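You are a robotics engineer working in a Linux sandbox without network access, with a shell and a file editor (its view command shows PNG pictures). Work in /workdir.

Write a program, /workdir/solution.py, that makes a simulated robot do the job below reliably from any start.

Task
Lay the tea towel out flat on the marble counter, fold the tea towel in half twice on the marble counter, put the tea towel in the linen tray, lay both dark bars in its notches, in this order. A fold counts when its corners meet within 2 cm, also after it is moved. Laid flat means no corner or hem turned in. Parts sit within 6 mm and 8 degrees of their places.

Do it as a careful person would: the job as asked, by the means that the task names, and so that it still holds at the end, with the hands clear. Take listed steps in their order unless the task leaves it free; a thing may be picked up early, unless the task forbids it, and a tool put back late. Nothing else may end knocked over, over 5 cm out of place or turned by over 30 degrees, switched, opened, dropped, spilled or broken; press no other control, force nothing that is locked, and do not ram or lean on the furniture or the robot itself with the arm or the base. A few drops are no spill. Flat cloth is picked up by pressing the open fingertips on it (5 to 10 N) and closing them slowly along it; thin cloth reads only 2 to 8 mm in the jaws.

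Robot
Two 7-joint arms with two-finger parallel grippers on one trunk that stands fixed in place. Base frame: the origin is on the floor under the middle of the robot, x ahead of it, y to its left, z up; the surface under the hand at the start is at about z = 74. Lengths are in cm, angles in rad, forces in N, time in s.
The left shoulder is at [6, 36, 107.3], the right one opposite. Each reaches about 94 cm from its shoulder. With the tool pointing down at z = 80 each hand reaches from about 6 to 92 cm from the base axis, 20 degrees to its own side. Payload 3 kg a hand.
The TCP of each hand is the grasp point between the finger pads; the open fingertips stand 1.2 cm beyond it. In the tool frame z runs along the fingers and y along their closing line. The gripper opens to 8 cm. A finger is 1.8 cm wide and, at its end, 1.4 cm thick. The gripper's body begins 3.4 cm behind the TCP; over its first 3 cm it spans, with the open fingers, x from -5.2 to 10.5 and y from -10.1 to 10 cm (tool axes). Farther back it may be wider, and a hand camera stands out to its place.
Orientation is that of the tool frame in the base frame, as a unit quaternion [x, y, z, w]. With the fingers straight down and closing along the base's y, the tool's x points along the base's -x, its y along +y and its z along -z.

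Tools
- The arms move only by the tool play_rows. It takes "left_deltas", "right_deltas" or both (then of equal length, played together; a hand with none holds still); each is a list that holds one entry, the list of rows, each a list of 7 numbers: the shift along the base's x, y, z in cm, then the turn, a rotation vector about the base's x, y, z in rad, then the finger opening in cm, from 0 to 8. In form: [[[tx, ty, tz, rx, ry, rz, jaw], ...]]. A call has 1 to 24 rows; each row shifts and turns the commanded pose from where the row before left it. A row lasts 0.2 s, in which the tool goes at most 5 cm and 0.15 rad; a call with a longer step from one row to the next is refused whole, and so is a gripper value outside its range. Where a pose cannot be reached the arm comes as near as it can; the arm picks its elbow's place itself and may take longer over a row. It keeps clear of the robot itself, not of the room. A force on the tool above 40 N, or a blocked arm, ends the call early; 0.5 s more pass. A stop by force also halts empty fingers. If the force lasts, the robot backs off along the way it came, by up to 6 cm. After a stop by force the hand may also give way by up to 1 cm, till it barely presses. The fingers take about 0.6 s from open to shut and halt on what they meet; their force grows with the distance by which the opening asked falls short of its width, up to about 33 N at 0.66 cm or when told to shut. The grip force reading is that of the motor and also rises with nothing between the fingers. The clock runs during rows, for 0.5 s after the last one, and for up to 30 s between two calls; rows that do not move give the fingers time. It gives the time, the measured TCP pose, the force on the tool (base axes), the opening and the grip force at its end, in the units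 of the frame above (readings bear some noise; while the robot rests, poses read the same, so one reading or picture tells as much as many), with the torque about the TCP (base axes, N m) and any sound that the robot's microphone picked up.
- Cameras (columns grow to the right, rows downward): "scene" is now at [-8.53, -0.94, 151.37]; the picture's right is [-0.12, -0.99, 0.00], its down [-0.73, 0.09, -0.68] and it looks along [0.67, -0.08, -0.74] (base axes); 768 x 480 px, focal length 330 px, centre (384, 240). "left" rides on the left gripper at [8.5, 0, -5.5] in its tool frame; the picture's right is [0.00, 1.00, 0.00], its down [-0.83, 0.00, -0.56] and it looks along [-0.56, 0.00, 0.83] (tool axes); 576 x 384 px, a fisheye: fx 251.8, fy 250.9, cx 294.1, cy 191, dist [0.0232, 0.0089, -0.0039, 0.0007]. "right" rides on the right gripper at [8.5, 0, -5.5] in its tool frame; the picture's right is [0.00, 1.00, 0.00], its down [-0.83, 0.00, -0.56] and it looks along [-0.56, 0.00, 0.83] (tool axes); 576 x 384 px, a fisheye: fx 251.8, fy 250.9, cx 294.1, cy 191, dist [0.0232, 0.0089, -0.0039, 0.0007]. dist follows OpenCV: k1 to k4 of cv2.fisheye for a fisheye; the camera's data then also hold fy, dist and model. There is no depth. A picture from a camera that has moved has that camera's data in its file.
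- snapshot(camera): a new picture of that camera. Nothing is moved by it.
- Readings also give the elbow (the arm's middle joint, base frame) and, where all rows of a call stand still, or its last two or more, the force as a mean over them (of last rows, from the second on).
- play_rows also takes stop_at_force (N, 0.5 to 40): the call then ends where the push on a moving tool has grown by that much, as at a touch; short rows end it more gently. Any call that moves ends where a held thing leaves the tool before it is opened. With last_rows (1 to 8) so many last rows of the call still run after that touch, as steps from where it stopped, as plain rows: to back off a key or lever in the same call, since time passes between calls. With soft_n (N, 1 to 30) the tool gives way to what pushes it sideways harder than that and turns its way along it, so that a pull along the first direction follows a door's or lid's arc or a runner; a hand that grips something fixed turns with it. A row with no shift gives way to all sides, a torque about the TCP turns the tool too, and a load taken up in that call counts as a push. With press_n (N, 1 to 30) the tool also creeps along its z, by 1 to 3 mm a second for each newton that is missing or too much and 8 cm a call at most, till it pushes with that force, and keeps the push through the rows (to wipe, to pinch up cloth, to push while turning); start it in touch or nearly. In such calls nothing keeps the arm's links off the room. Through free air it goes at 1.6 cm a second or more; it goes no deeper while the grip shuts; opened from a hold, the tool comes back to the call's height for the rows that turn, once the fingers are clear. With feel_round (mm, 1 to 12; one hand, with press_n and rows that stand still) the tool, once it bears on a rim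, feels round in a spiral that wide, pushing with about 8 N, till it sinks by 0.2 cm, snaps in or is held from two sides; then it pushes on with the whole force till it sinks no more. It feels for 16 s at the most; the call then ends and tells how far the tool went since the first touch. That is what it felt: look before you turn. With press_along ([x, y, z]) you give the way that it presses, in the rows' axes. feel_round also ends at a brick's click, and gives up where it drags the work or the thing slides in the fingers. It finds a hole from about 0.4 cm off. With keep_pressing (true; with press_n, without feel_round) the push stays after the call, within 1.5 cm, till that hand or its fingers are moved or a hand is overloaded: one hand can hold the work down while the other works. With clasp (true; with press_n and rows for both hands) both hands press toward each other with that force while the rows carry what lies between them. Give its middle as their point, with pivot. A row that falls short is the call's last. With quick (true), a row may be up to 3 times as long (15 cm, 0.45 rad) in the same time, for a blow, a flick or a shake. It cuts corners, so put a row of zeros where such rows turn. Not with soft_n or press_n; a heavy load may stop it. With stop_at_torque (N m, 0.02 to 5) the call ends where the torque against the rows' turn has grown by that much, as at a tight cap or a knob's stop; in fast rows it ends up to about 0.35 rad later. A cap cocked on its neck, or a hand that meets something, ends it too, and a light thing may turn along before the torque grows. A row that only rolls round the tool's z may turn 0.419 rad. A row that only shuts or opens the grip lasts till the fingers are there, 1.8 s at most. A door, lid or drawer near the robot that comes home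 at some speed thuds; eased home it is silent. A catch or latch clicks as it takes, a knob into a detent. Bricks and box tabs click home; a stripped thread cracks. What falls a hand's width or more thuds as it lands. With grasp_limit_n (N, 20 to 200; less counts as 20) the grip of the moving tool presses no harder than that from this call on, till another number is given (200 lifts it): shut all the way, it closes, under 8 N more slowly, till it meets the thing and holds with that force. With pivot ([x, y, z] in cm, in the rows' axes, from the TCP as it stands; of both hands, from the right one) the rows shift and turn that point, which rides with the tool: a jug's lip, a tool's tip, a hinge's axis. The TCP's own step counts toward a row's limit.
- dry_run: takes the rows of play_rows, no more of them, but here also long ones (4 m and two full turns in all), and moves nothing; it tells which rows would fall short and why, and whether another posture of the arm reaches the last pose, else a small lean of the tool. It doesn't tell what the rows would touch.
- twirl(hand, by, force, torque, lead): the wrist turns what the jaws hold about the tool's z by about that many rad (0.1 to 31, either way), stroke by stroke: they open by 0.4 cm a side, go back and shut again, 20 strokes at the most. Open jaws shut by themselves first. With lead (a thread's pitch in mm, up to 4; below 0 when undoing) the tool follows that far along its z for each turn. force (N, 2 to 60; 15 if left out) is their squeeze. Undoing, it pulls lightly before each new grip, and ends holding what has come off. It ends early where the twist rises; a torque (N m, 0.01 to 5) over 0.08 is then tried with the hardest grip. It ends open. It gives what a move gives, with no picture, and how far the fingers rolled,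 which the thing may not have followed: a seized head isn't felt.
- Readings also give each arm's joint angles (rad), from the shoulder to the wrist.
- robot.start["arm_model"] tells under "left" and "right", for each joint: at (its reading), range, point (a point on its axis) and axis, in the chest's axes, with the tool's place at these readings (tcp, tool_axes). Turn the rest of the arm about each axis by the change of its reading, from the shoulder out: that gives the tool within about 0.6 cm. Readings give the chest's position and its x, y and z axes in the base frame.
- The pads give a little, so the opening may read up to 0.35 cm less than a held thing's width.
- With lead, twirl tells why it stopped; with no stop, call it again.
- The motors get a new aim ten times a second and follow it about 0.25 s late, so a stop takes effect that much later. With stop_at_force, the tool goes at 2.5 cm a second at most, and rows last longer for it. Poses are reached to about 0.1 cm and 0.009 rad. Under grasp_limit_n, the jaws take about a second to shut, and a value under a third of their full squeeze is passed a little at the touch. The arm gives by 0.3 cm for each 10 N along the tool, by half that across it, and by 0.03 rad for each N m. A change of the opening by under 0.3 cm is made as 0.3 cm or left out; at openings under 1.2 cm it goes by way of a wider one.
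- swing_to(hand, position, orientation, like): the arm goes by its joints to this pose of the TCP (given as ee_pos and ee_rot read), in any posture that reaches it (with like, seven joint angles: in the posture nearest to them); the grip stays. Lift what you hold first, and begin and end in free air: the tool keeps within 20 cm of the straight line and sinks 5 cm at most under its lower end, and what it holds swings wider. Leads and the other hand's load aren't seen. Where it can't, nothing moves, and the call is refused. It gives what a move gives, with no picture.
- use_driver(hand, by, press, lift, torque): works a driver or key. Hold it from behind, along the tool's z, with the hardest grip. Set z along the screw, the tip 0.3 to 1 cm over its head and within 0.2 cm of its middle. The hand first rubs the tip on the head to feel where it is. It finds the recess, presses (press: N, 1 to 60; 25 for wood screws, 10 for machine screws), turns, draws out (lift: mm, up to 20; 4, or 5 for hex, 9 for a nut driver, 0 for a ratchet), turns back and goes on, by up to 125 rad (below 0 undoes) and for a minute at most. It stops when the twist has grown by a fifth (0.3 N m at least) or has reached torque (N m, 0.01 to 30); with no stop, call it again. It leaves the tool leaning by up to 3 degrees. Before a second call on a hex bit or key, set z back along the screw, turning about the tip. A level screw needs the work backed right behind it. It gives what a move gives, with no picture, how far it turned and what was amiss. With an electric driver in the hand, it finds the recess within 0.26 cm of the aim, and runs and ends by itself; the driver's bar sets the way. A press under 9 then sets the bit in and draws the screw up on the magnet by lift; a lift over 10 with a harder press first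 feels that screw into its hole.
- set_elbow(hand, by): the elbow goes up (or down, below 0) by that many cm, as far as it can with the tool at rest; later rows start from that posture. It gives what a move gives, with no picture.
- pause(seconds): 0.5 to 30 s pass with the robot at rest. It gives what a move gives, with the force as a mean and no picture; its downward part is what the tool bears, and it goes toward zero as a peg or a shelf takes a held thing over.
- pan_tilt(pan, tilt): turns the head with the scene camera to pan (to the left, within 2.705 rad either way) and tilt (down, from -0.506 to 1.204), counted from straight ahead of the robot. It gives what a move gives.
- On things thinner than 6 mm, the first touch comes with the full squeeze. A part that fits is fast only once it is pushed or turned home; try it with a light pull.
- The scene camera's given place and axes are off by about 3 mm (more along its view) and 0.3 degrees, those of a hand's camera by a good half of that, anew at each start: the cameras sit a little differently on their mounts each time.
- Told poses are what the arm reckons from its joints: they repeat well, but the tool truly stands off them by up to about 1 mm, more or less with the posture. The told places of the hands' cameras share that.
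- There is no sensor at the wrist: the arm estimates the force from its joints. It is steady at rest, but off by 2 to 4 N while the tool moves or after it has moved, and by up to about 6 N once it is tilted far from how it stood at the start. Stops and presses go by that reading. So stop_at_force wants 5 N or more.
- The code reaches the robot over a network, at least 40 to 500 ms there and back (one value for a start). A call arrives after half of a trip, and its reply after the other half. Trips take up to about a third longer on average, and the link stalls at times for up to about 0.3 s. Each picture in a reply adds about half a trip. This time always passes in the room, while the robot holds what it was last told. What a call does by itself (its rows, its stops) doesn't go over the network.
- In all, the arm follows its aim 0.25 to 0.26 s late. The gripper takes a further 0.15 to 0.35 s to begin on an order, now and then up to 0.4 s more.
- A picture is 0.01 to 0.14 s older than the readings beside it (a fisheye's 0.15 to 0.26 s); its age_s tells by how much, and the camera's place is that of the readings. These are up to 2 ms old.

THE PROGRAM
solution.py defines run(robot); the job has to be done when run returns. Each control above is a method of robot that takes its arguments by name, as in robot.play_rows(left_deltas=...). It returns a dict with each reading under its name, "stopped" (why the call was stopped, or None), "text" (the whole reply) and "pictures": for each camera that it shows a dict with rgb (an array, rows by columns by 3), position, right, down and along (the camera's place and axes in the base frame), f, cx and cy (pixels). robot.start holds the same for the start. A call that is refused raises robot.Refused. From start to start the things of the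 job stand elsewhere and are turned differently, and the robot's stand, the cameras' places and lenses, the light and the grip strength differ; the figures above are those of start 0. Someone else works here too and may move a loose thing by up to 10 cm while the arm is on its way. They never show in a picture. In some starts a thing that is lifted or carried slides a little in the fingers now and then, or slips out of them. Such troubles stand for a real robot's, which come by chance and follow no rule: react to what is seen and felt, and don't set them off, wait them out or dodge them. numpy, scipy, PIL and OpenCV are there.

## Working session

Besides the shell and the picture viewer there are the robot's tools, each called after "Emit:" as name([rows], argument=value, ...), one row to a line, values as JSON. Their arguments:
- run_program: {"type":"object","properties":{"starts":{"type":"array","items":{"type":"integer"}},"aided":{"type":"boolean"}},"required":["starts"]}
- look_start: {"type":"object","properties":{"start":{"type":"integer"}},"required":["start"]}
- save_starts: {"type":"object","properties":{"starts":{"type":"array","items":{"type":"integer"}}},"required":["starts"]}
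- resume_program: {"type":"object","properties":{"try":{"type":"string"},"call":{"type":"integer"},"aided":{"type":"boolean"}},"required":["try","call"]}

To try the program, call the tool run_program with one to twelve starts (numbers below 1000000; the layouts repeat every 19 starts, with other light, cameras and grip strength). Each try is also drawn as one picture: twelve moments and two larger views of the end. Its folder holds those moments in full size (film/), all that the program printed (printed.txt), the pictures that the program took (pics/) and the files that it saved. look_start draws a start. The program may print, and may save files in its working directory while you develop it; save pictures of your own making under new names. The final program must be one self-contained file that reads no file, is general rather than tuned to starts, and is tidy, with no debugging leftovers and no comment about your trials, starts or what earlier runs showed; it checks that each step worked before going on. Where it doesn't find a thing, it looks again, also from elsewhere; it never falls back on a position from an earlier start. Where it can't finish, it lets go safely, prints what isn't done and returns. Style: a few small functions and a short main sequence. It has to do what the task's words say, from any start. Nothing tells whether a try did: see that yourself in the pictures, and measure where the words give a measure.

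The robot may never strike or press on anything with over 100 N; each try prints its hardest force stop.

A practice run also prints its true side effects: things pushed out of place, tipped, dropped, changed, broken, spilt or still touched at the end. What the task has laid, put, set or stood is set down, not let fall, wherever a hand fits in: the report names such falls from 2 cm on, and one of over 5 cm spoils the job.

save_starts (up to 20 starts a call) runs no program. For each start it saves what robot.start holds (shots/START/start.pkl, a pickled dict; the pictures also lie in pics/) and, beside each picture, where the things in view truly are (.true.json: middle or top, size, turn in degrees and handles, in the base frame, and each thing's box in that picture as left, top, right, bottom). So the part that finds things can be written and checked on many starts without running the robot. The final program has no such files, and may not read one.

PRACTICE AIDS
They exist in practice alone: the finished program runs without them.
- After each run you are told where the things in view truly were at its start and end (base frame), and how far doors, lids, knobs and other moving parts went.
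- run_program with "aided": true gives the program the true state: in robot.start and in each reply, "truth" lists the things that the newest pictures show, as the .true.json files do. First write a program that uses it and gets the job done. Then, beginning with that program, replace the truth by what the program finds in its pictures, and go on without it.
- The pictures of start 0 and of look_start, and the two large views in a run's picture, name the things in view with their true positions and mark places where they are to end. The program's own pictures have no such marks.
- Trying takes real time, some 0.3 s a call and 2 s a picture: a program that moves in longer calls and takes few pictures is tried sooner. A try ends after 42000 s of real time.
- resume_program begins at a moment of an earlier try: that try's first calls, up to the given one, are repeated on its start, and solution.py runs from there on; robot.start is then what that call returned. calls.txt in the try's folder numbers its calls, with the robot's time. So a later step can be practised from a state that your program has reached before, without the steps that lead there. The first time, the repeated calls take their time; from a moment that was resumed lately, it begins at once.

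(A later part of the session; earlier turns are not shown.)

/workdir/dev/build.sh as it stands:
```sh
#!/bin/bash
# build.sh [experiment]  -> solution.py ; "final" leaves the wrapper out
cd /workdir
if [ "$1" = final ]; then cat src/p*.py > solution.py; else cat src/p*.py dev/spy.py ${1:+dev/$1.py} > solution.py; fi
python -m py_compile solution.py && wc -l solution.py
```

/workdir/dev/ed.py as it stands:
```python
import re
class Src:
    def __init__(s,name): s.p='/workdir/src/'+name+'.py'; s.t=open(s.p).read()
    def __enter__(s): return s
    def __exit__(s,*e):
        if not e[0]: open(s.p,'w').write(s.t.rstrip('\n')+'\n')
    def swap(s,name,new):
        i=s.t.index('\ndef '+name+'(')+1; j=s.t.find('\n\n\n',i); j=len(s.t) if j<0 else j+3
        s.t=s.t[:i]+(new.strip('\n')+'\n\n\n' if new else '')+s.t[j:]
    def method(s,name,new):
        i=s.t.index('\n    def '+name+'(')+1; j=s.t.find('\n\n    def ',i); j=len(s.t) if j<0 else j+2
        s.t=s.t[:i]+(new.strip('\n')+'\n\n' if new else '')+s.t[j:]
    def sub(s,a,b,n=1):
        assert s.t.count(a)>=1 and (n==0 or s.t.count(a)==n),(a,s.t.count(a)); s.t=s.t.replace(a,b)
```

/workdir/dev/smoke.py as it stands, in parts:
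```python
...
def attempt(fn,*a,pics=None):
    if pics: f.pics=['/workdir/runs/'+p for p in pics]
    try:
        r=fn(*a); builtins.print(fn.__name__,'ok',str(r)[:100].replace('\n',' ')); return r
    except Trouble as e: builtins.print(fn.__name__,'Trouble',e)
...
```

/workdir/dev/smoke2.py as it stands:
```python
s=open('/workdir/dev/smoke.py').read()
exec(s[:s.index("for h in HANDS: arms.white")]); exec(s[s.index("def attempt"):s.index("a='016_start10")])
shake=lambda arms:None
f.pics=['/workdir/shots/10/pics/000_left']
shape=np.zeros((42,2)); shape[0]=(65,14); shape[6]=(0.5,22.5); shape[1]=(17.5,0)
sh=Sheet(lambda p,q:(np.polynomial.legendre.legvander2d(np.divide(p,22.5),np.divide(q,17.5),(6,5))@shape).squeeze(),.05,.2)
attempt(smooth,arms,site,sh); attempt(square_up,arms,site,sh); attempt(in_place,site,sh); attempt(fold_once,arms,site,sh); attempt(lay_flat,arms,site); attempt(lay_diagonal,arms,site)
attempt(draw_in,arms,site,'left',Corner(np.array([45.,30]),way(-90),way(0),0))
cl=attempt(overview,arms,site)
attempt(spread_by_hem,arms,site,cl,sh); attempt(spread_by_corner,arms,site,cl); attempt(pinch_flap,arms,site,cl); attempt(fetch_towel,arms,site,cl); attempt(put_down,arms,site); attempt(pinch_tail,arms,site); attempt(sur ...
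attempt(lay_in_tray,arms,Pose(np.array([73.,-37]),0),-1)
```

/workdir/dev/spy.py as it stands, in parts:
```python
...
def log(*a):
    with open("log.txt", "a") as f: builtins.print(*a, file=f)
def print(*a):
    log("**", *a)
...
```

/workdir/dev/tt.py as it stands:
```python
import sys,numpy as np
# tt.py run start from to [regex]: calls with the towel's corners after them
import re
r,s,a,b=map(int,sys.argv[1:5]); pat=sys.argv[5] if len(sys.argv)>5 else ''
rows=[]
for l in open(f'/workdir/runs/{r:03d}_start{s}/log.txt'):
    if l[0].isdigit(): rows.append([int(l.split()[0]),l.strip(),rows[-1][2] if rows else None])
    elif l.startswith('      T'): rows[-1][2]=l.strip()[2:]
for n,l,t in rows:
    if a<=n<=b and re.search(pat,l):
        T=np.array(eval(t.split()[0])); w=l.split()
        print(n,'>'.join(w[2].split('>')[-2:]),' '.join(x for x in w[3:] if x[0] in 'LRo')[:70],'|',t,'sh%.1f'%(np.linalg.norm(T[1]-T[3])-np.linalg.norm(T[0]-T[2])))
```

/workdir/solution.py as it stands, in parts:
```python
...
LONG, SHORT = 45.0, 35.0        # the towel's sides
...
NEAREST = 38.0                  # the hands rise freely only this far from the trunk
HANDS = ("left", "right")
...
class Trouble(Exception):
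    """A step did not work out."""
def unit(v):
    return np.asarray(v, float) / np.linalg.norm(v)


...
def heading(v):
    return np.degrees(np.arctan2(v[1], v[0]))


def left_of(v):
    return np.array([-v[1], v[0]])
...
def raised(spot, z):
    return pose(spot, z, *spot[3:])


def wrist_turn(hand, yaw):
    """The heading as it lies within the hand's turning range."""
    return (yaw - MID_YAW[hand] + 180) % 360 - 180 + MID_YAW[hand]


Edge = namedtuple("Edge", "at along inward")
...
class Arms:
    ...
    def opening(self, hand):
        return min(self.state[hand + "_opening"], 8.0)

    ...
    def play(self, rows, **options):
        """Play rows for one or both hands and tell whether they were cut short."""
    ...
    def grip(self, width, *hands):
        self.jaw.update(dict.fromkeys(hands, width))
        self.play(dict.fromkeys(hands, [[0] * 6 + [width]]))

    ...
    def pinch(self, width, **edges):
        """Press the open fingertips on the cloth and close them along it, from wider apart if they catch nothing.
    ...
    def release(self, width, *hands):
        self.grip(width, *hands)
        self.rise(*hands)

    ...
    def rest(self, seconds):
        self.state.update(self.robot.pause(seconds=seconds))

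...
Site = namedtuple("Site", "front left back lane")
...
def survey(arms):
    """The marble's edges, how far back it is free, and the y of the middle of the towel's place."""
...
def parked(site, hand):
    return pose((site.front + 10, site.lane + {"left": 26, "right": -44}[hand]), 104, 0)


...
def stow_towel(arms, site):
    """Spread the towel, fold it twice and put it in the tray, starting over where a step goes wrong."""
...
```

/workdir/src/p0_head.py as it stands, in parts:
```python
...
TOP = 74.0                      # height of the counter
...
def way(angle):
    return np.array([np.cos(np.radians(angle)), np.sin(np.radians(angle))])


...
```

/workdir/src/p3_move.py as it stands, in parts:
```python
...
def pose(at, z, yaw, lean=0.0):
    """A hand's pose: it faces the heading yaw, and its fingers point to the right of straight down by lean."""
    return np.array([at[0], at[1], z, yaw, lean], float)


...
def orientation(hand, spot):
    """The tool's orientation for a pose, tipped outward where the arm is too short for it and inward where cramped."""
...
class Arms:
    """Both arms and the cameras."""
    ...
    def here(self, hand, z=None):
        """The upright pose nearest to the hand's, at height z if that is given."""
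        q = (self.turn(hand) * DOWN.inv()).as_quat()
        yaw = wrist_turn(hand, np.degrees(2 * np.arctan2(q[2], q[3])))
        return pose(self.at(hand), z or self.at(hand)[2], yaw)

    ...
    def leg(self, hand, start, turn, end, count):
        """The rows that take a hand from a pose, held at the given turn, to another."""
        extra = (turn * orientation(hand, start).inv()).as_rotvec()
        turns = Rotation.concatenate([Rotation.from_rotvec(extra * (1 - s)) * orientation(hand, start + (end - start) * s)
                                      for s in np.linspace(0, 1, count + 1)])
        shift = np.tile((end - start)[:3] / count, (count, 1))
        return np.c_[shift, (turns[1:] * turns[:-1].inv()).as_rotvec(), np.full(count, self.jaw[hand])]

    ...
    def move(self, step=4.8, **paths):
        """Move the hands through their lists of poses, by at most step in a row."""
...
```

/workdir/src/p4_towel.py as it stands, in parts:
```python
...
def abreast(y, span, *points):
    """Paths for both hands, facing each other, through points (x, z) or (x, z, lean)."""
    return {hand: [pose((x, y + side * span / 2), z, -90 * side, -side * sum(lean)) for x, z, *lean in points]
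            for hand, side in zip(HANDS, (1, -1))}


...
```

```bash
cd /workdir && grep -n "pinch_mate>view>see_cloth>look\|corners \|lies_on_top" runs/050_start61/log.txt | cut -c1-220 | head -40; cat dev/tv.py | head -30; cat dev/stripv.py
```

```text
18:   corners [([49.0, 35.1], -50, 27, 0.071), ([80.4, 46.7], -179, -105, 0.085), ([53.3, 28.6], 32, 132, 0.098), ([79.8, 35.3], -127, 98, 0.102)]
22:   corners [([49.0, 35.5], 22, -53, 0.069), ([54.4, 28.9], 8, 130, 0.101)]
59:37 [0] spread>spread_by_corner>pinch_mate>view>see_cloth>look right
60:   corners [([47.4, 23.6], -56, 39, 0.042), ([78.6, 23.1], 148, -130, 0.122), ([54.7, 3.0], 91, -31, 0.126), ([53.0, 7.6], -50, 57, 0.128)]
67:   corners [([47.4, 23.5], -56, 40, 0.023), ([53.9, 5.3], 77, -44, 0.124), ([75.9, -5.6], -134, 112, 0.126), ([72.3, -10.7], 57, 135, 0.129), ([77.6, 22.4], -125, 156, 0.134)]
71:   corners [([47.4, 23.7], -56, 40, 0.037), ([78.8, 21.8], -129, 154, 0.117), ([74.7, 14.6], 58, 149, 0.119), ([54.8, 2.1], 90, -16, 0.121)]
116:71 [0] spread>spread_by_corner>pinch_mate>view>see_cloth>look right
118:   corners [([43.8, 28.3], -68, 14, 0.062), ([59.3, -5.4], 28, 125, 0.108), ([80.8, 46.6], -179, -80, 0.133)]
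126:   corners [([43.9, 28.1], -68, 16, 0.036), ([73.9, 39.4], -84, -176, 0.084), ([59.6, -4.9], 119, 22, 0.105)]
130:   corners [([44.0, 28.1], 19, -65, 0.055), ([74.8, 39.0], -176, -82, 0.11)]
166:101 [0] spread>spread_by_corner>pinch_mate>view>see_cloth>look right
168:   corners [([46.6, 25.6], -57, 34, 0.065), ([78.1, 23.6], 152, -130, 0.117), ([66.4, 42.4], -4, -89, 0.134)]
175:   corners [([46.5, 25.5], -55, 35, 0.033), ([73.7, -12.5], 138, 81, 0.127), ([71.9, 47.1], -112, -37, 0.133), ([77.3, 22.9], -125, 152, 0.135), ([54.5, 4.8], -35, 87, 0.138)]
179:   corners [([46.7, 25.4], -55, 40, 0.045), ([74.6, 12.6], -151, -55, 0.112), ([75.7, 17.4], 68, 164, 0.126), ([77.8, 22.0], 156, -119, 0.137)]
218:131 [0] spread>spread_by_corner>pinch_mate>view>see_cloth>look right
219:   corners [([48.7, 25.4], -50, 37, 0.047), ([80.5, -3.1], 119, -145, 0.096), ([63.3, -1.7], -37, 89, 0.12), ([75.8, -8.8], 172, 62, 0.129)]
227:   corners [([48.8, 25.4], -50, 38, 0.038), ([80.0, -3.8], -156, 120, 0.096), ([63.1, -2.0], -37, 90, 0.125), ([76.5, -9.0], 94, 169, 0.126)]
231:   corners [([48.8, 25.3], 42, -48, 0.053), ([78.7, 13.3], -170, -93, 0.123)]
276:165 [0] spread>spread_by_corner>pinch_mate>view>see_cloth>look right
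278:   corners [([76.4, -11.1], 155, 89, 0.11), ([67.7, 37.2], -13, -113, 0.124)]
285:   corners [([72.0, 46.8], -124, -57, 0.115), ([49.9, 14.2], -72, 51, 0.134), ([74.3, -10.7], 157, 80, 0.138)]
import sys;sys.path.insert(0,'/workdir/dev')
from tools import *
# tv.py cols scale spec...  : plan views of the towel's place
ims=[]
for spec in sys.argv[3:]:
    s=int(spec.split('.')[1]); F,cy=layout(s); c=load(picpath(spec)); lane=np.clip(cy+16.5,8,21)
    im=top(c,F-7,F+43,lane-32,lane+32,float(sys.argv[2])); im=np.clip(im.astype('f')*200/np.percentile(im,80),0,255).astype('u1')
    cv2.putText(im,spec,(4,14),0,.5,(0,200,0),2); ims.append(im)
cv2.imwrite('/workdir/v/a.png',grid(ims,int(sys.argv[1])))
import sys;sys.path.insert(0,'/workdir/dev')
from tools import *
import re
# stripv.py cols scale run[.start] regex : plan views of looks whose caller matches, with the true corners
ims=[]; k=float(sys.argv[2])
for a in sys.argv[4:]:
    r,*s=a.split('.')
    for d in sorted(glob.glob(f'/workdir/runs/{int(r):03d}_start'+(s[0] if s else '*'))):
        st=int(d.split('start')[1]); prev=''
        for l in open(d+'/log.txt'):
            if l[0].isdigit() and 'see_cloth>look' in l:
                hit=re.search(sys.argv[3],prev+'|'+l); prev=l.strip()
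                if not hit: continue
                spec=f'{int(r)}.{st}.{l.split()[0]}'; F,cy=layout(st); c=load(picpath(spec)); lane=np.clip(cy+16.5,8,21)
                im=top(c,F+1,F+29,lane-26,lane+26,k,74.6); im=np.clip(im.astype('f')*210/np.percentile(im,90),0,255).astype('u1')
                T=true_corners(spec)
                if T is not None:
                    for p in T: cv2.circle(im,(int((lane+26-p[1])*k),int((F+29-p[0])*k)),2,(255,0,0),-1)
                cv2.putText(im,spec,(4,14),0,.5,(0,200,0),2); ims.append(im)
cv2.imwrite('/workdir/v/a.png',grid(ims,int(sys.argv[1])))
```

```bash
cd /workdir && python3 dev/tv.py 3 7 50.61.37 50.61.71 50.61.101 50.61.131 50.61.165 50.57.37; cp v/a.png v/b.png; python3 dev/stripv.py 3 9 '^[^|]*spread>overview.*see_strip' 50; python3 dev/tt.py 50 61 35 38;  python3 dev/tt.py 50 57 35 38
```

```text
35 rise>move R[70.4,-7.8,88.0] o4.0 | [[70.3,42.6,82.7],[53.8,5.6,76.4],[70.6,-10.5,74.4],[47.5,23.5,74.1]] 0.51 84.1 sh-34.6
36 view>move R[49.2,5.2,101.0] o1.49 | [[70.3,42.6,82.7],[53.8,5.6,76.4],[70.6,-10.5,74.4],[47.5,23.5,74.1]] 0.51 84.1 sh-34.6
37 see_cloth>look  | [[70.3,42.6,82.7],[53.8,5.6,76.4],[70.6,-10.5,74.4],[47.5,23.5,74.1]] 0.51 84.1 sh-34.6
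38 release>grip L[70.3,41.2,84.0] o3.94 | [[71.9,44.8,74.5],[53.8,5.6,76.4],[70.6,-10.5,74.4],[47.5,23.5,74.1]] 0.54 77.0 sh-36.2
35 rise>move R[75.3,-13.0,88.0] o4.03 | [[75.2,37.7,82.7],[55.1,2.4,74.3],[81.8,-8.8,74.1],[53.0,18.4,74.1]] 0.54 84.1 sh-31.6
36 view>move R[54.3,-0.1,101.0] o1.54 | [[75.2,37.7,82.7],[55.1,2.4,74.3],[81.8,-8.8,74.1],[53.0,18.4,74.1]] 0.54 84.1 sh-31.6
37 see_cloth>look  | [[75.2,37.7,82.7],[55.1,2.4,74.3],[81.8,-8.8,74.1],[53.0,18.4,74.1]] 0.53 84.1 sh-31.6
38 pinch_mate>move R[55.9,4.1,87.0] o5.99 | [[75.2,37.7,82.7],[55.1,2.4,74.3],[81.8,-8.8,74.1],[53.0,18.4,74.1]] 0.54 84.1 sh-31.6
```

View /workdir/v/b.png

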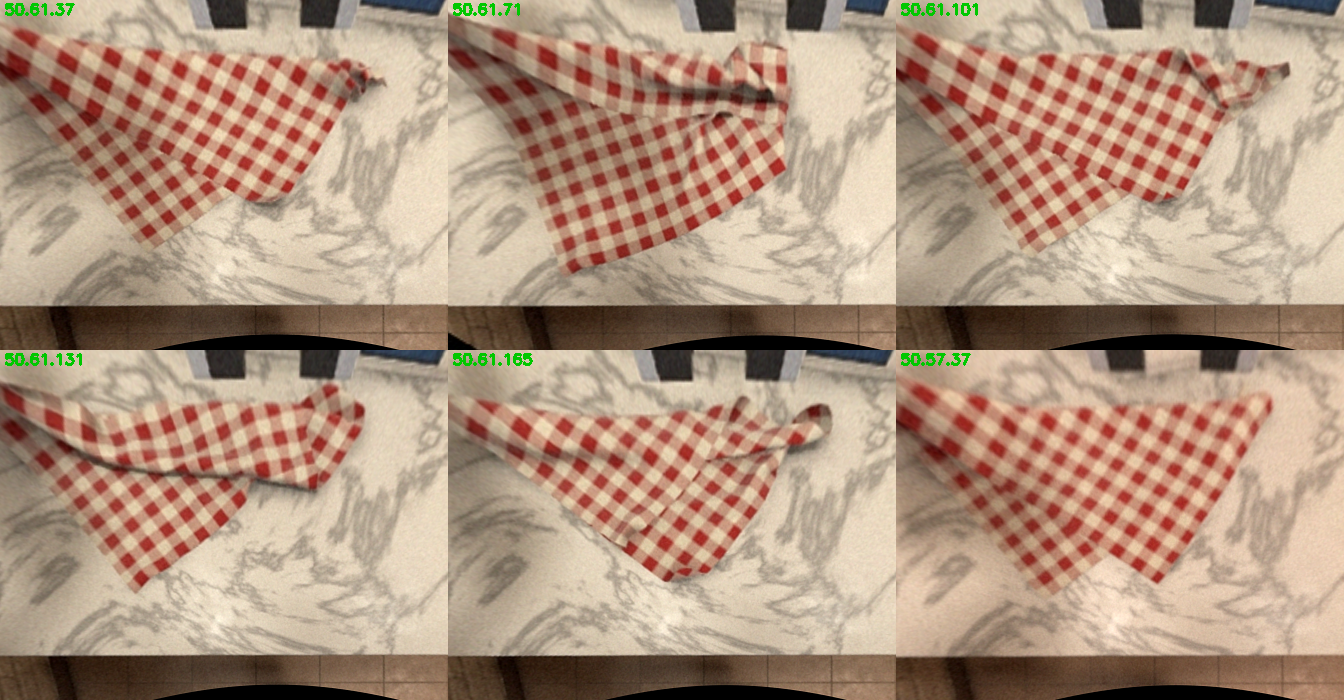

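View /workdir/v/a.png

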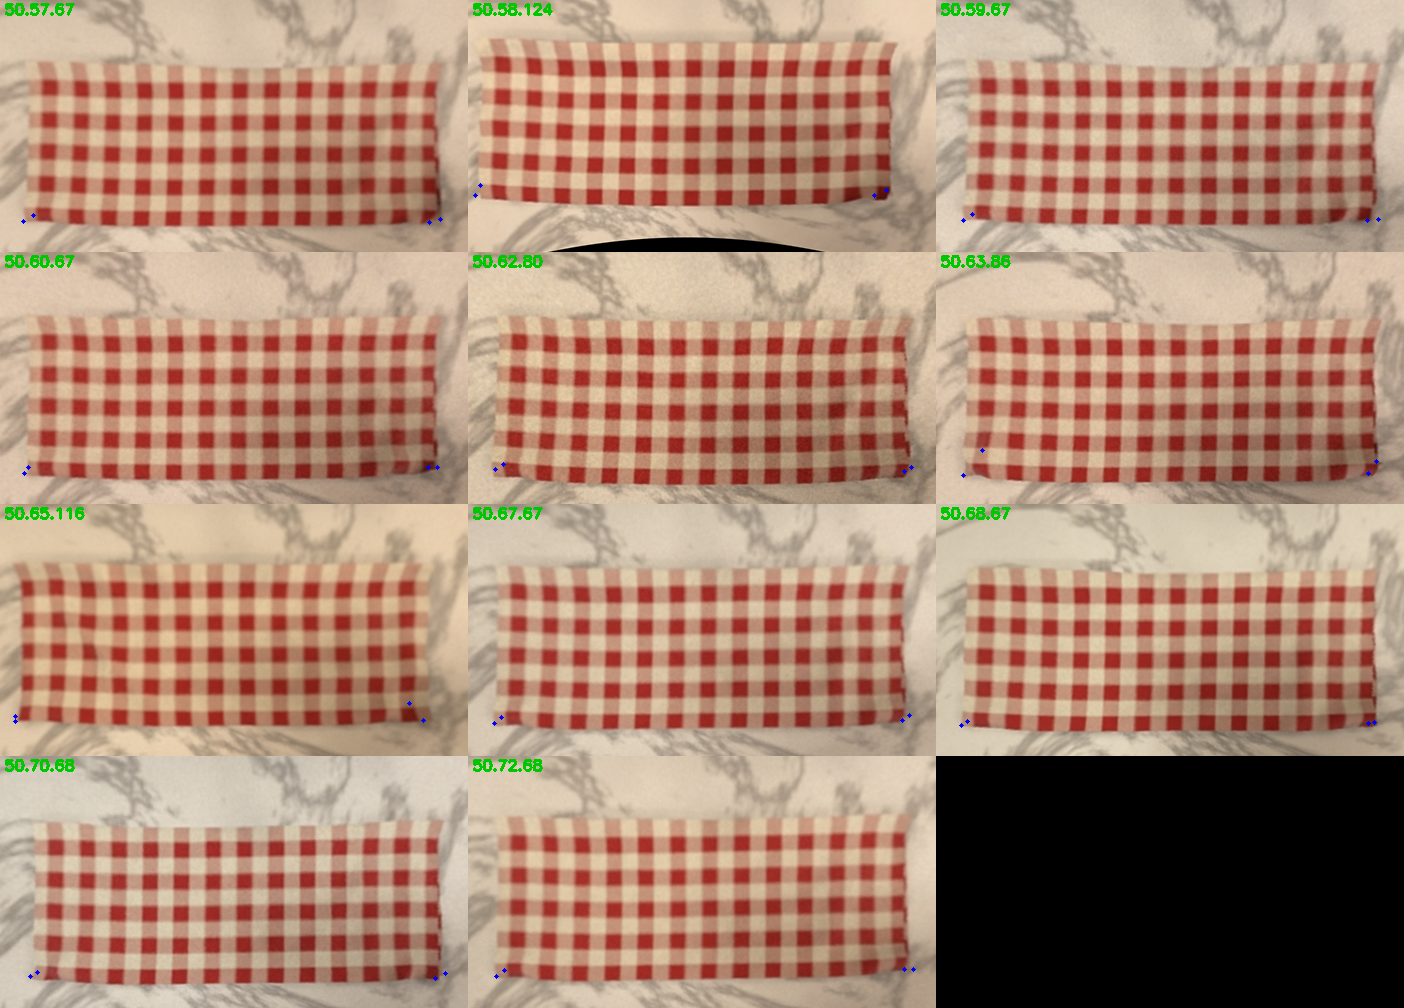

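```bash
cd /workdir && cat > dev/hang.py <<'E'
import sys,glob,re,numpy as np
for d in sorted(sum((glob.glob(f'runs/{int(r):03d}_start*') for r in sys.argv[1:]),[])):
    rows=[]
    for l in open(d+'/log.txt'):
        if l[0].isdigit(): rows.append([l.strip(),rows[-1][1] if rows else None])
        elif l.startswith('      T'): rows[-1][1]=np.array(eval(l.split()[1]))
    for i,(l,T) in enumerate(rows):
        if 'fold_once>rest' in l:
            g=rows[i-1][0]; H=[np.array(eval(x)) for x in re.findall(r' [LR](\[\S+\])',g)]
            T0=[r[1] for r in rows[:i] if 'fold_once>move' in r[0]][-2]
            o=np.argsort(T0[:,0]); near,far=sorted(o[:2],key=lambda k:-T0[k,1]),sorted(o[2:],key=lambda k:-T0[k,1])
            E=[r[1] for r in rows[i:] if 'release>rise' in r[0]]
            if not E: continue
            f=lambda v:str(np.round(v,1).tolist()).replace(', ',',')
            print(d[5:].replace('_start','.'),'x%.0f'%H[0][0],*[f"{'LR'[h]} low{f((T[far[h]]-H[h])[:2])} top{f((T[near[h]]-H[h])[:2])} end{f(E[0][near[h]]-E[0][far[h]])}" for h in (0,1)])
E
python3 dev/hang.py 47 50
```

```text
047.38 x43 L low[2.9,1.5] top[0.4,2.9] end[-3.2,3.2,0.9] R low[2.4,-2.4] top[-1.7,-0.7] end[-0.7,1.6,1.5]
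047.39 x36 L low[1.1,2.9] top[-1.7,3.3] end[-0.3,0.5,0.7] R low[0.1,-2.7] top[-0.3,-1.7] end[-0.4,1.1,0.8]
047.41 x38 L low[0.7,2.8] top[0.1,3.1] end[-0.7,0.5,0.4] R low[0.5,-2.4] top[0.0,-1.6] end[-0.1,0.9,0.1]
047.41 x38 L low[1.5,2.9] top[0.4,2.7] end[-0.4,-0.3,0.6] R low[1.2,-1.8] top[-0.1,-2.7] end[1.0,-0.6,0.7]
047.42 x38 L low[2.0,2.9] top[-1.0,2.1] end[-1.0,-0.8,0.7] R low[0.5,-2.3] top[-0.9,-2.6] end[-1.0,-0.2,0.2]
047.45 x36 L low[0.4,2.3] top[-0.2,3.0] end[-0.5,0.7,0.5] R low[1.0,-3.3] top[0.9,-1.9] end[-0.2,1.1,0.1]
047.48 x43 L low[-0.1,2.8] top[-1.0,3.5] end[-0.8,0.5,0.9] R low[-0.1,-2.3] top[0.2,-1.4] end[-0.1,1.1,-0.3]
047.48 x43 L low[-0.9,2.5] top[-2.1,3.1] end[-1.2,0.4,1.0] R low[-0.3,-2.2] top[-0.2,-1.1] end[-0.3,1.2,-0.1]
047.51 x48 L low[1.3,2.5] top[0.1,3.2] end[-0.6,0.6,0.6] R low[1.1,-3.0] top[0.3,-2.6] end[-0.2,0.8,0.1]
047.52 x43 L low[0.8,2.1] top[-0.5,2.7] end[-0.3,0.8,0.5] R low[0.9,-3.2] top[0.5,-1.6] end[-0.8,1.3,0.0]
047.53 x48 L low[1.9,2.3] top[-0.7,2.3] end[-0.2,-0.4,0.0] R low[0.7,-2.4] top[0.1,-1.4] end[-0.2,0.9,0.1]
047.55 x38 L low[0.2,2.7] top[-0.6,3.3] end[-0.5,0.6,0.1] R low[0.3,-2.3] top[-0.1,-0.9] end[-0.3,1.4,0.5]
047.55 x38 L low[1.2,2.4] top[-0.6,1.9] end[0.3,-0.7,1.4] R low[-0.1,-0.6] top[-1.9,-2.2] end[-1.4,-1.6,0.7]
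047.56 x43 L low[1.3,2.2] top[1.2,3.1] end[-1.1,0.6,0.0] R low[0.1,-2.6] top[-1.1,-1.5] end[-0.6,1.0,0.6]
047.56 x43 L low[0.6,2.9] top[0.2,2.0] end[-0.2,-1.0,0.0] R low[1.3,-1.9] top[-2.0,-2.6] end[-1.3,-0.1,0.8]
050.57 x43 L low[1.2,1.8] top[1.0,2.9] end[-0.7,1.1,0.0] R low[0.0,-2.5] top[-0.4,-1.5] end[-0.3,1.2,-0.5]
050.58 x36 L low[0.7,2.7] top[-0.6,3.5] end[-1.1,0.6,0.0] R low[0.5,-1.8] top[-1.5,-0.6] end[-0.5,1.3,1.0]
050.59 x38 L low[0.8,1.9] top[0.7,2.9] end[-0.7,1.0,0.0] R low[-1.0,-2.7] top[-1.4,-1.7] end[-0.1,1.3,1.3]
050.60 x38 L low[0.4,2.7] top[-0.1,3.3] end[-0.7,0.5,0.3] R low[0.6,-2.3] top[-1.3,-1.2] end[0.0,1.0,1.3]
050.62 x43 L low[1.5,2.0] top[0.7,2.7] end[-0.6,0.8,0.2] R low[2.7,-2.7] top[1.5,-2.6] end[-0.5,0.8,0.2]
050.63 x38 L low[0.7,2.3] top[0.2,3.0] end[-2.8,2.2,0.4] R low[-0.5,-3.2] top[-0.6,-2.4] end[-1.3,0.8,-0.7]
050.65 x39 L low[2.1,2.7] top[-0.9,2.8] end[-0.6,0.0,0.7] R low[1.1,-1.3] top[-1.3,-2.0] end[-1.8,-1.6,1.3]
050.67 x43 L low[-0.5,2.2] top[-0.5,3.1] end[-0.7,0.8,-0.1] R low[1.1,-3.0] top[0.9,-2.1] end[-0.6,0.8,0.0]
050.68 x38 L low[1.1,2.2] top[0.1,2.9] end[-0.4,0.7,0.5] R low[-0.1,-2.5] top[-0.2,-1.8] end[-0.1,0.6,0.0]
050.70 x48 L low[0.7,2.0] top[-0.5,2.8] end[-0.4,0.8,0.9] R low[-0.1,-3.2] top[-0.6,-2.1] end[-0.5,1.1,1.0]
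050.72 x48 L low[0.6,1.7] top[0.4,2.7] end[-0.7,0.9,0.0] R low[0.7,-3.1] top[0.6,-2.3] end[0.0,1.0,0.3]
```

```bash
cd /workdir && python3 dev/tt.py 47 45 88 96; cat > dev/c3.py <<'E'
def dry(robot, arms, **paths):
    rows = {h: [] for h in paths}
    for h, path in paths.items():
        start, turn = arms.here(h), arms.turn(h)
        for end in path:
            rows[h] += list(arms.leg(h, start, turn, end, 4)); start, turn = end, orientation(h, end)
    try: r = robot.r.dry_run(**{h + "_deltas": [np.array(r).tolist()] for h, r in rows.items()})
    except robot.Refused as e: return "refused " + str(e)[:80]
    return r["text"].replace("\n", " ")[:260]
def trial(robot):
    arms = Arms(robot); F = 30.7
    arms.move(left=[pose((41, 34), 104, 0)], right=[pose((41, -10), 100, 0)])
    for y in (-12, -2, 8):
        for yaw in (90, 120, 150):
            for lean in (25, 41, 60):
                fingers, upward = way(lean - 90), way(lean)
                tips = np.array([(-4.5, -3.5), (-1.2, -3.5), (-0.6, 0.1)]); widths = np.array([8, 8, 1.4])
                path = tips + (0, TOP) - 1.2 * fingers + widths[:, None] / 2 * upward
                spot = lambda x, z, tilt=lean: pose((F, y) + x * way(yaw - 90), z, yaw, tilt)
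                log("   D", y, yaw, lean, dry(robot, arms, right=[spot(8, 94, 0), spot(path[0, 0], 82), spot(*path[0]), spot(*path[1]), spot(*path[2])]))
    arms.move(**abreast(8, 40, (45, 94)))
    for x in (26.5, 29, 31.4):
        for lean in (0, -25, -35):
            log("   H", x, lean, dry(robot, arms, **abreast(8, 40, (x, 94, lean), (x, 89, lean), (x + 10, 87, lean), (x + 19, 78, -25))))
E
dev/build.sh c3
```

```text
88 rise>move L[38.3,-1.2,87.6] o8.0 | [[27.3,-1.4,74.1],[26.9,-1.3,74.7],[27.0,-0.8,74.8],[28.2,-1.4,73.7]] 0.26 75.9 sh0.7
89 view>move L[40.3,-1.0,99.0] o1.5 | [[27.3,-1.4,74.1],[26.9,-1.3,74.7],[27.0,-0.8,74.8],[28.2,-1.4,73.7]] 0.26 75.9 sh0.7
90 see_cloth>look  | [[27.3,-1.4,74.1],[26.9,-1.3,74.7],[27.0,-0.8,74.8],[28.2,-1.4,73.7]] 0.26 75.9 sh0.7
91 see_tray>move R[41.3,-48.5,106.0] o8.0 | [[27.3,-1.4,74.1],[26.9,-1.3,74.7],[27.0,-0.8,74.8],[28.2,-1.4,73.7]] 0.26 75.9 sh0.7
92 see_tray>look  | [[27.3,-1.4,74.1],[26.9,-1.3,74.7],[27.0,-0.8,74.8],[28.2,-1.4,73.7]] 0.26 75.9 sh0.7
93 take_corners>move L[40.2,33.9,104.0] o1.5 R[28.0,-1.4,82.0] o8.0 | [[27.3,-1.4,74.1],[26.9,-1.3,74.7],[27.0,-0.8,74.8],[28.2,-1.4,73.7]] 0.26 75.9 sh0.7
94 take_corners>move R[28.0,-1.5,76.1] o8.0 | [[27.3,-1.4,74.1],[26.9,-1.3,74.7],[27.0,-0.8,74.8],[28.2,-1.4,73.7]] 0.26 75.9 sh0.7
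95 release>grip L[40.2,34.0,104.0] o4.0 R[28.0,-1.5,76.1] o4.0 | [[27.3,-1.4,74.1],[26.9,-1.3,74.7],[27.0,-0.8,74.8],[28.2,-1.4,73.7]] 0.26 75.9 sh0.7
96 rise>move L[40.2,33.9,104.0] o4.0 R[38.0,-1.6,88.0] o4.0 | [[27.3,-1.4,74.1],[26.9,-1.3,74.8],[27.0,-0.8,74.8],[28.2,-1.4,73.7]] 0.26 75.9 sh0.7
1323 solution.py
```

Emit:
run_program(starts=[7], aided=true)

```text
start 7: the program ran to its end; ended at 10 s after 38 calls; force stops 0; side effects: none; picture: runs/051_start7/film.png
truly, at the start (base frame, cm): tea towel middle [57.1, 19.9, 76.0], its own corners [[41.4, 24.2, 74.1], [53.5, 14.0, 74.1], [69.8, 21.6, 74.1], [62.9, 31.0, 74.1]], 24% lying open; marble counter top [60.0, -14.0, 74.0], turned 90.0 degrees; linen tray top [58.5, -52.0, 74.8], turned -90.0 degrees; dark bar middle [34.4, -50.7, 74.8], turned -100.0 degrees; dark bar middle [40.2, -51.5, 74.8], turned -90.0 degrees; linen tray middle [58.5, -52.0, 76.3], turned -90.0 degrees
truly, at the end (base frame, cm): tea towel middle [57.1, 19.9, 76.0], its own corners [[41.4, 24.2, 74.1], [53.5, 14.0, 74.1], [69.8, 21.6, 74.1], [62.9, 31.0, 74.1]], 24% lying open; marble counter top [60.0, -14.0, 74.0], turned 90.0 degrees; linen tray top [58.5, -52.0, 74.8], turned -90.0 degrees; dark bar middle [34.4, -50.7, 74.8], turned -100.0 degrees; dark bar middle [40.2, -51.5, 74.8], turned -90.0 degrees; wing nut middle [40.0, 42.5, 75.2], turned -120.0 degrees; thick washer middle [51.5, 43.5, 74.4], turned -90.0 degrees; pusher block middle [59.0, 42.5, 75.8], turned -90.0 degrees; wing nut middle [44.5, 49.5, 75.2], turned -70.0 degrees; thick washer middle [52.5, 50.0, 74.4], turned -90.0 degrees; mailer leaflet middle [78.5, -10.1, 88.7], turned -98.0 degrees; follower disc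 middle [63.0, 50.0, 75.8], turned -90.0 degrees; press bar middle [38.5, 65.0, 74.9], turned -88.0 degrees; press base middle [55.0, 66.0, 81.6], turned -90.0 degrees
```

```bash
cd /workdir && grep "   [DH] \|\*\*" runs/051_start7/log.txt | cut -c1-250
```

```text
   D -12 90 25 every row is in reach
   D -12 90 41 right hand would fall short: row 12, 13, 14 (row 12: the arm would meet the robot's body; short by 1.9 cm and 0.0 rad; another posture of the arm reaches the last pose)
   D -12 90 60 right hand would fall short: row 10, 11, 12, 13, 14, 15, 16, 17, 18, 19, 20 (row 10: the arm would meet the robot's body; short by 0.9 cm and 0.122 rad; no clear posture reaches the last pose from here; it does with the tool turned by 
   D -12 120 25 every row is in reach
   D -12 120 41 right hand would fall short: row 8, 9 (row 8: joint 4, 5 at its end (1 is at the shoulder); short by 1.7 cm and 0.803 rad; another posture of the arm reaches the last pose)
   D -12 120 60 right hand would fall short: row 7, 8, 9, 10, 11, 12, 13, 14, 15, 16, 17, 18, 19, 20 (row 7: joint 4, 7 at its end (1 is at the shoulder); short by 1.8 cm and 0.768 rad; no clear posture reaches the last pose from here; it does with t
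   D -12 150 25 every row is in reach
   D -12 150 41 right hand would fall short: row 8, 9, 12 (row 8: joint 4, 7 at its end (1 is at the shoulder); short by 2.2 cm and 0.995 rad; another posture of the arm reaches the last pose)
   D -12 150 60 right hand would fall short: row 7, 8, 9, 10, 11, 12, 13, 14, 15, 16, 17, 18, 19, 20 (row 7: joint 4, 7 at its end (1 is at the shoulder); short by 2.4 cm and 1.065 rad; another posture of the arm reaches the last pose)
   D -2 90 25 every row is in reach
   D -2 90 41 right hand would fall short: row 12, 13, 14 (row 12: the arm would meet the robot's body; short by 1.9 cm and 0.0 rad; another posture of the arm reaches the last pose)
   D -2 90 60 right hand would fall short: row 10, 11, 12, 13, 14, 15, 16, 17, 18, 19, 20 (row 10: the arm would meet the robot's body; short by 1.5 cm and 0.0 rad; no clear posture reaches the last pose from here; it does with the tool turned by [-0
   D -2 120 25 every row is in reach
   D -2 120 41 every row is in reach
   D -2 120 60 right hand would fall short: row 10, 11, 12, 13, 14, 15, 16, 17, 18, 19, 20 (row 10: the arm would meet the robot's body; short by 0.5 cm and 0.0 rad; no clear posture reaches the last pose from here; it does with the tool turned by [0
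   D -2 150 25 every row is in reach
   D -2 150 41 every row is in reach
   D -2 150 60 right hand would fall short: row 8, 9, 10, 11, 12, 13, 14, 15, 16, 17, 18, 19, 20 (row 8: joint 5, 7 at its end (1 is at the shoulder); short by 1.0 cm and 0.157 rad; another posture of the arm reaches the last pose)
   D 8 90 25 every row is in reach
   D 8 90 41 right hand would fall short: row 12, 13, 14 (row 12: the arm would meet the robot's body; short by 1.9 cm and 0.0 rad; another posture of the arm reaches the last pose)
   D 8 90 60 right hand would fall short: row 10, 11, 12, 13, 14, 15, 16, 17, 18, 19, 20 (row 10: the arm would meet the robot's body; short by 1.5 cm and 0.0 rad; no clear posture reaches the last pose from here; it does with the tool turned by [-0.
   D 8 120 25 every row is in reach
   D 8 120 41 every row is in reach
   D 8 120 60 right hand would fall short: row 10, 11, 12, 13, 14, 15, 16, 17, 18, 19, 20 (row 10: the arm would meet the robot's body; short by 0.5 cm and 0.0 rad; no clear posture reaches the last pose from here; it does with the tool turned by [0.
   D 8 150 25 every row is in reach
   D 8 150 41 every row is in reach
   D 8 150 60 right hand would fall short: row 8, 9, 10, 11, 12, 13, 14, 15, 16, 17, 18, 19, 20 (row 8: joint 5 at its end (1 is at the shoulder); short by 1.8 cm and 0.122 rad; no clear posture reaches the last pose from here; it does with the tool 
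   H 26.5 0 every row is in reach
   H 26.5 -25 every row is in reach
   H 26.5 -35 every row is in reach
   H 29 0 every row is in reach
   H 29 -25 every row is in reach
   H 29 -35 every row is in reach
   H 31.4 0 every row is in reach
   H 31.4 -25 every row is in reach
   H 31.4 -35 every row is in reach
```

```bash
cd /workdir && python3 - <<'E'
import sys; sys.path.insert(0,'dev')
from ed import Src
with Src('p3_move') as s:
    s.sub('Edge = namedtuple("Edge", "at along inward")','Edge = namedtuple("Edge", "at along inward dip", defaults=[0.0])')
    s.swap('over','''
def over(hand, edge, z):
    """The pose over a point of an edge, with the jaws across it and tilted down outside it by its dip."""
    return pose(edge.at, z, wrist_turn(hand, heading(edge.along)), -edge.dip * left_of(edge.along) @ edge.inward)
''')
with Src('p5_fold') as s:
    s.swap('fold_once','''
def fold_once(arms, site, sheet):
    """Lift the towel by the middles of its short hems and lay it down doubled, with the open edge to the robot.

    Its hems come up over the counter's edge, which keeps their corners from turning under.
    """
    edges = {}
    for hand, side in zip(HANDS, (1, -1)):
        at, behind = sheet.at([side * (LONG / 2 - 2.5)] * 2, [0, 4])
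        edges[hand] = Edge(at, -side * left_of(unit(behind - at)), np.zeros(2))
    arms.jaw.update(left=4.8, right=4.8)
    arms.move(**{hand: [over(hand, edge, 92)] for hand, edge in edges.items()})
    arms.pinch(4.8, **edges)
    left, right = arms.at("left"), arms.at("right")
    span, edge, x = np.linalg.norm(left - right), site.front, fold_line(site)
    arms.move(step=3, **abreast(site.lane, span, ((left[0] + right[0]) / 2, 94), (edge - 4, 94)))
    arms.rest(1)
    arms.move(step=2.5, **abreast(site.lane, span, (edge - 4, 89.5), (edge + 3, 89.5), (x - 11, 87, -10), (x - 6, 81, -25),
                                  (x - 3.5, 77.9, -25), (x, 77.8, -25)))
    arms.release(6, *HANDS)


def fold_line(site):
    """The x at which the first fold is laid down."""
    return max(site.front, NEAREST) + 21
''')
    s.sub("(max(site.front - 2, NEAREST - 2) + 16, site.lane)","(fold_line(site) - 7, site.lane)")
    s.sub("(max(site.front - 2, NEAREST - 2) + 14, site.lane - 13 * side)","(fold_line(site) - 9, site.lane - 13 * side)")
    s.sub("Edge(start, across, along))","Edge(start, across, along, 3.5))")
    s.sub('0.34 < arms.opening("left") < 0.8','0.27 < arms.opening("left") < 0.95')
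    s.swap('take_corners','''
def scoop_pose(site, y, back, down, width, farthest):
    """The pose with the lower fingertip so far back and down from the counter's edge, and the upper one over its top.

    The hand lies as flat as the trunk lets it when that fingertip is farthest back.
    """
    lean = np.clip(3.5 * (site.front - farthest - 18), 25, 65)
    fingers, upward = way(lean - 90), way(lean)
    tip = np.array([site.front - back, TOP - min(down, max(width * upward[1] - 2.1, 0.3))])
    x, z = tip - 1.2 * fingers + width / 2 * upward
    return pose((x, y), z, 90, lean)


def take_corners(arms, site, y):
    """Scoop the overhanging corners up with the lower finger, grip them by their faces and lift the towel."""
    scoop = np.array([(1.2, 4.4, 8), (1.3, 3.4, 7), (1.6, 2.3, 6), (1.9, 1.3, 5), (1.9, 0.5, 4),
                      (1.2, 0.3, 3.4), (0.6, 0.2, 2.8), (0.6, 0, 2), (0.6, -0.1, 1.4)])
    entry, path = scoop_pose(site, y, 4.5, 4.4, 8, 4.5), [scoop_pose(site, y, *row, 1.9) for row in scoop]
    spot = lambda x, z, lean: pose((site.front + x, y), z, 90, lean)
    arms.jaw["right"] = 8
    arms.move(left=[parked(site, "left")] * 2, right=[spot(8, 94, 0), raised(entry, 82)])
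    arms.move(step=2, right=[entry, path[0]])
    arms.play({"right": np.c_[np.diff(path, axis=0)[:, :3], np.zeros((8, 3)), scoop[1:, 2]]})
    arms.grip(0, "right")
    if arms.opening("right") < 0.34:
        arms.grip(4, "right")
        arms.move(step=2, right=[raised(entry, 82)])
        raise Trouble("the grip missed the corners")
    arms.move(step=2.5, right=[spot(0, 81, path[0][4] - 10), spot(5, 93, 20), spot(14, 104, 0)])
''')
E
cat > dev/f6.py <<'E'
TRIES, ROUNDS = 1, 7
def trial(robot):
    arms = Arms(robot)
    site = survey(arms)
    try: stow_towel(arms, site)
    except Trouble as trouble: print("Not done:", trouble)
E
dev/build.sh f6; cat >> dev/smoke2.py <<'E'
attempt(take_corners,arms,site,3.); attempt(fold_end,arms,np.array([[50.,36],[50,-9],[67.5,-9],[67.5,36]]),1)
E
python3 dev/smoke2.py 2>&1 | tail -3 | cut -c1-150; python3 - <<'E'
import numpy as np
exec(open('/workdir/solution.py').read().split('# ---- dev wrapper')[0])
for F in (30.7,35.6,45.6):
    s=Site(F,50,80,10)
    print(np.round(scoop_pose(s,0,4.5,4.4,8,4.5)-[F,0,74,0,0],1))
    for row in [(1.2, 4.4, 8), (1.3, 3.4, 7), (1.6, 2.3, 6), (1.9, 1.3, 5), (1.9, 0.5, 4),(1.2, 0.3, 3.4), (0.6, 0.2, 2.8), (0.6, 0, 2), (0.6, -0.1, 1.4)]: print('  ',np.round(scoop_pose(s,0,*row,1.9)-[F,0,74,0,0],1))
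print(over('left',Edge(np.array([50,30]),way(0),way(-90),3.5),75))
E
```

```text
1321 solution.py
lay_in_tray ok None
take_corners ok None
fold_end ok True
[-1.6  0.   1.2 90.  28.7]
   [ 1.2  0.   0.6 90.  37.8]
   [ 0.7  0.   0.9 90.  37.8]
   [ 0.   0.   1.2 90.  37.8]
   [-0.7  0.   1.5 90.  37.8]
   [-1.1  0.   1.8 90.  37.8]
   [-0.6  0.   1.7 90.  37.8]
   [-0.2  0.   1.6 90.  37.8]
   [-0.5  0.   1.6 90.  37.8]
   [-0.8  0.   1.5 90.  37.8]
[-2.6  0.   0.1 90.  45.9]
   [ 0.1  0.  -0.4 90.  55. ]
   [-0.3  0.   0.2 90.  55. ]
   [-0.9  0.   0.8 90.  55. ]
   [-1.4  0.   1.4 90.  55. ]
   [-1.7  0.   1.8 90.  55. ]
   [-1.2  0.   1.8 90.  55. ]
   [-0.8  0.   1.6 90.  55. ]
   [-1.   0.   1.5 90.  55. ]
   [-1.2  0.   1.4 90.  55. ]
[-3.9  0.  -0.3 90.  65. ]
   [-0.6  0.  -0.3 90.  65. ]
   [-0.9  0.   0.3 90.  65. ]
   [-1.4  0.   0.9 90.  65. ]
   [-1.9  0.   1.5 90.  65. ]
   [-2.1  0.   1.8 90.  65. ]
   [-1.6  0.   1.7 90.  65. ]
   [-1.1  0.   1.6 90.  65. ]
   [-1.3  0.   1.4 90.  65. ]
   [-1.4  0.   1.2 90.  65. ]
[50.  30.  75.   0.   3.5]
```

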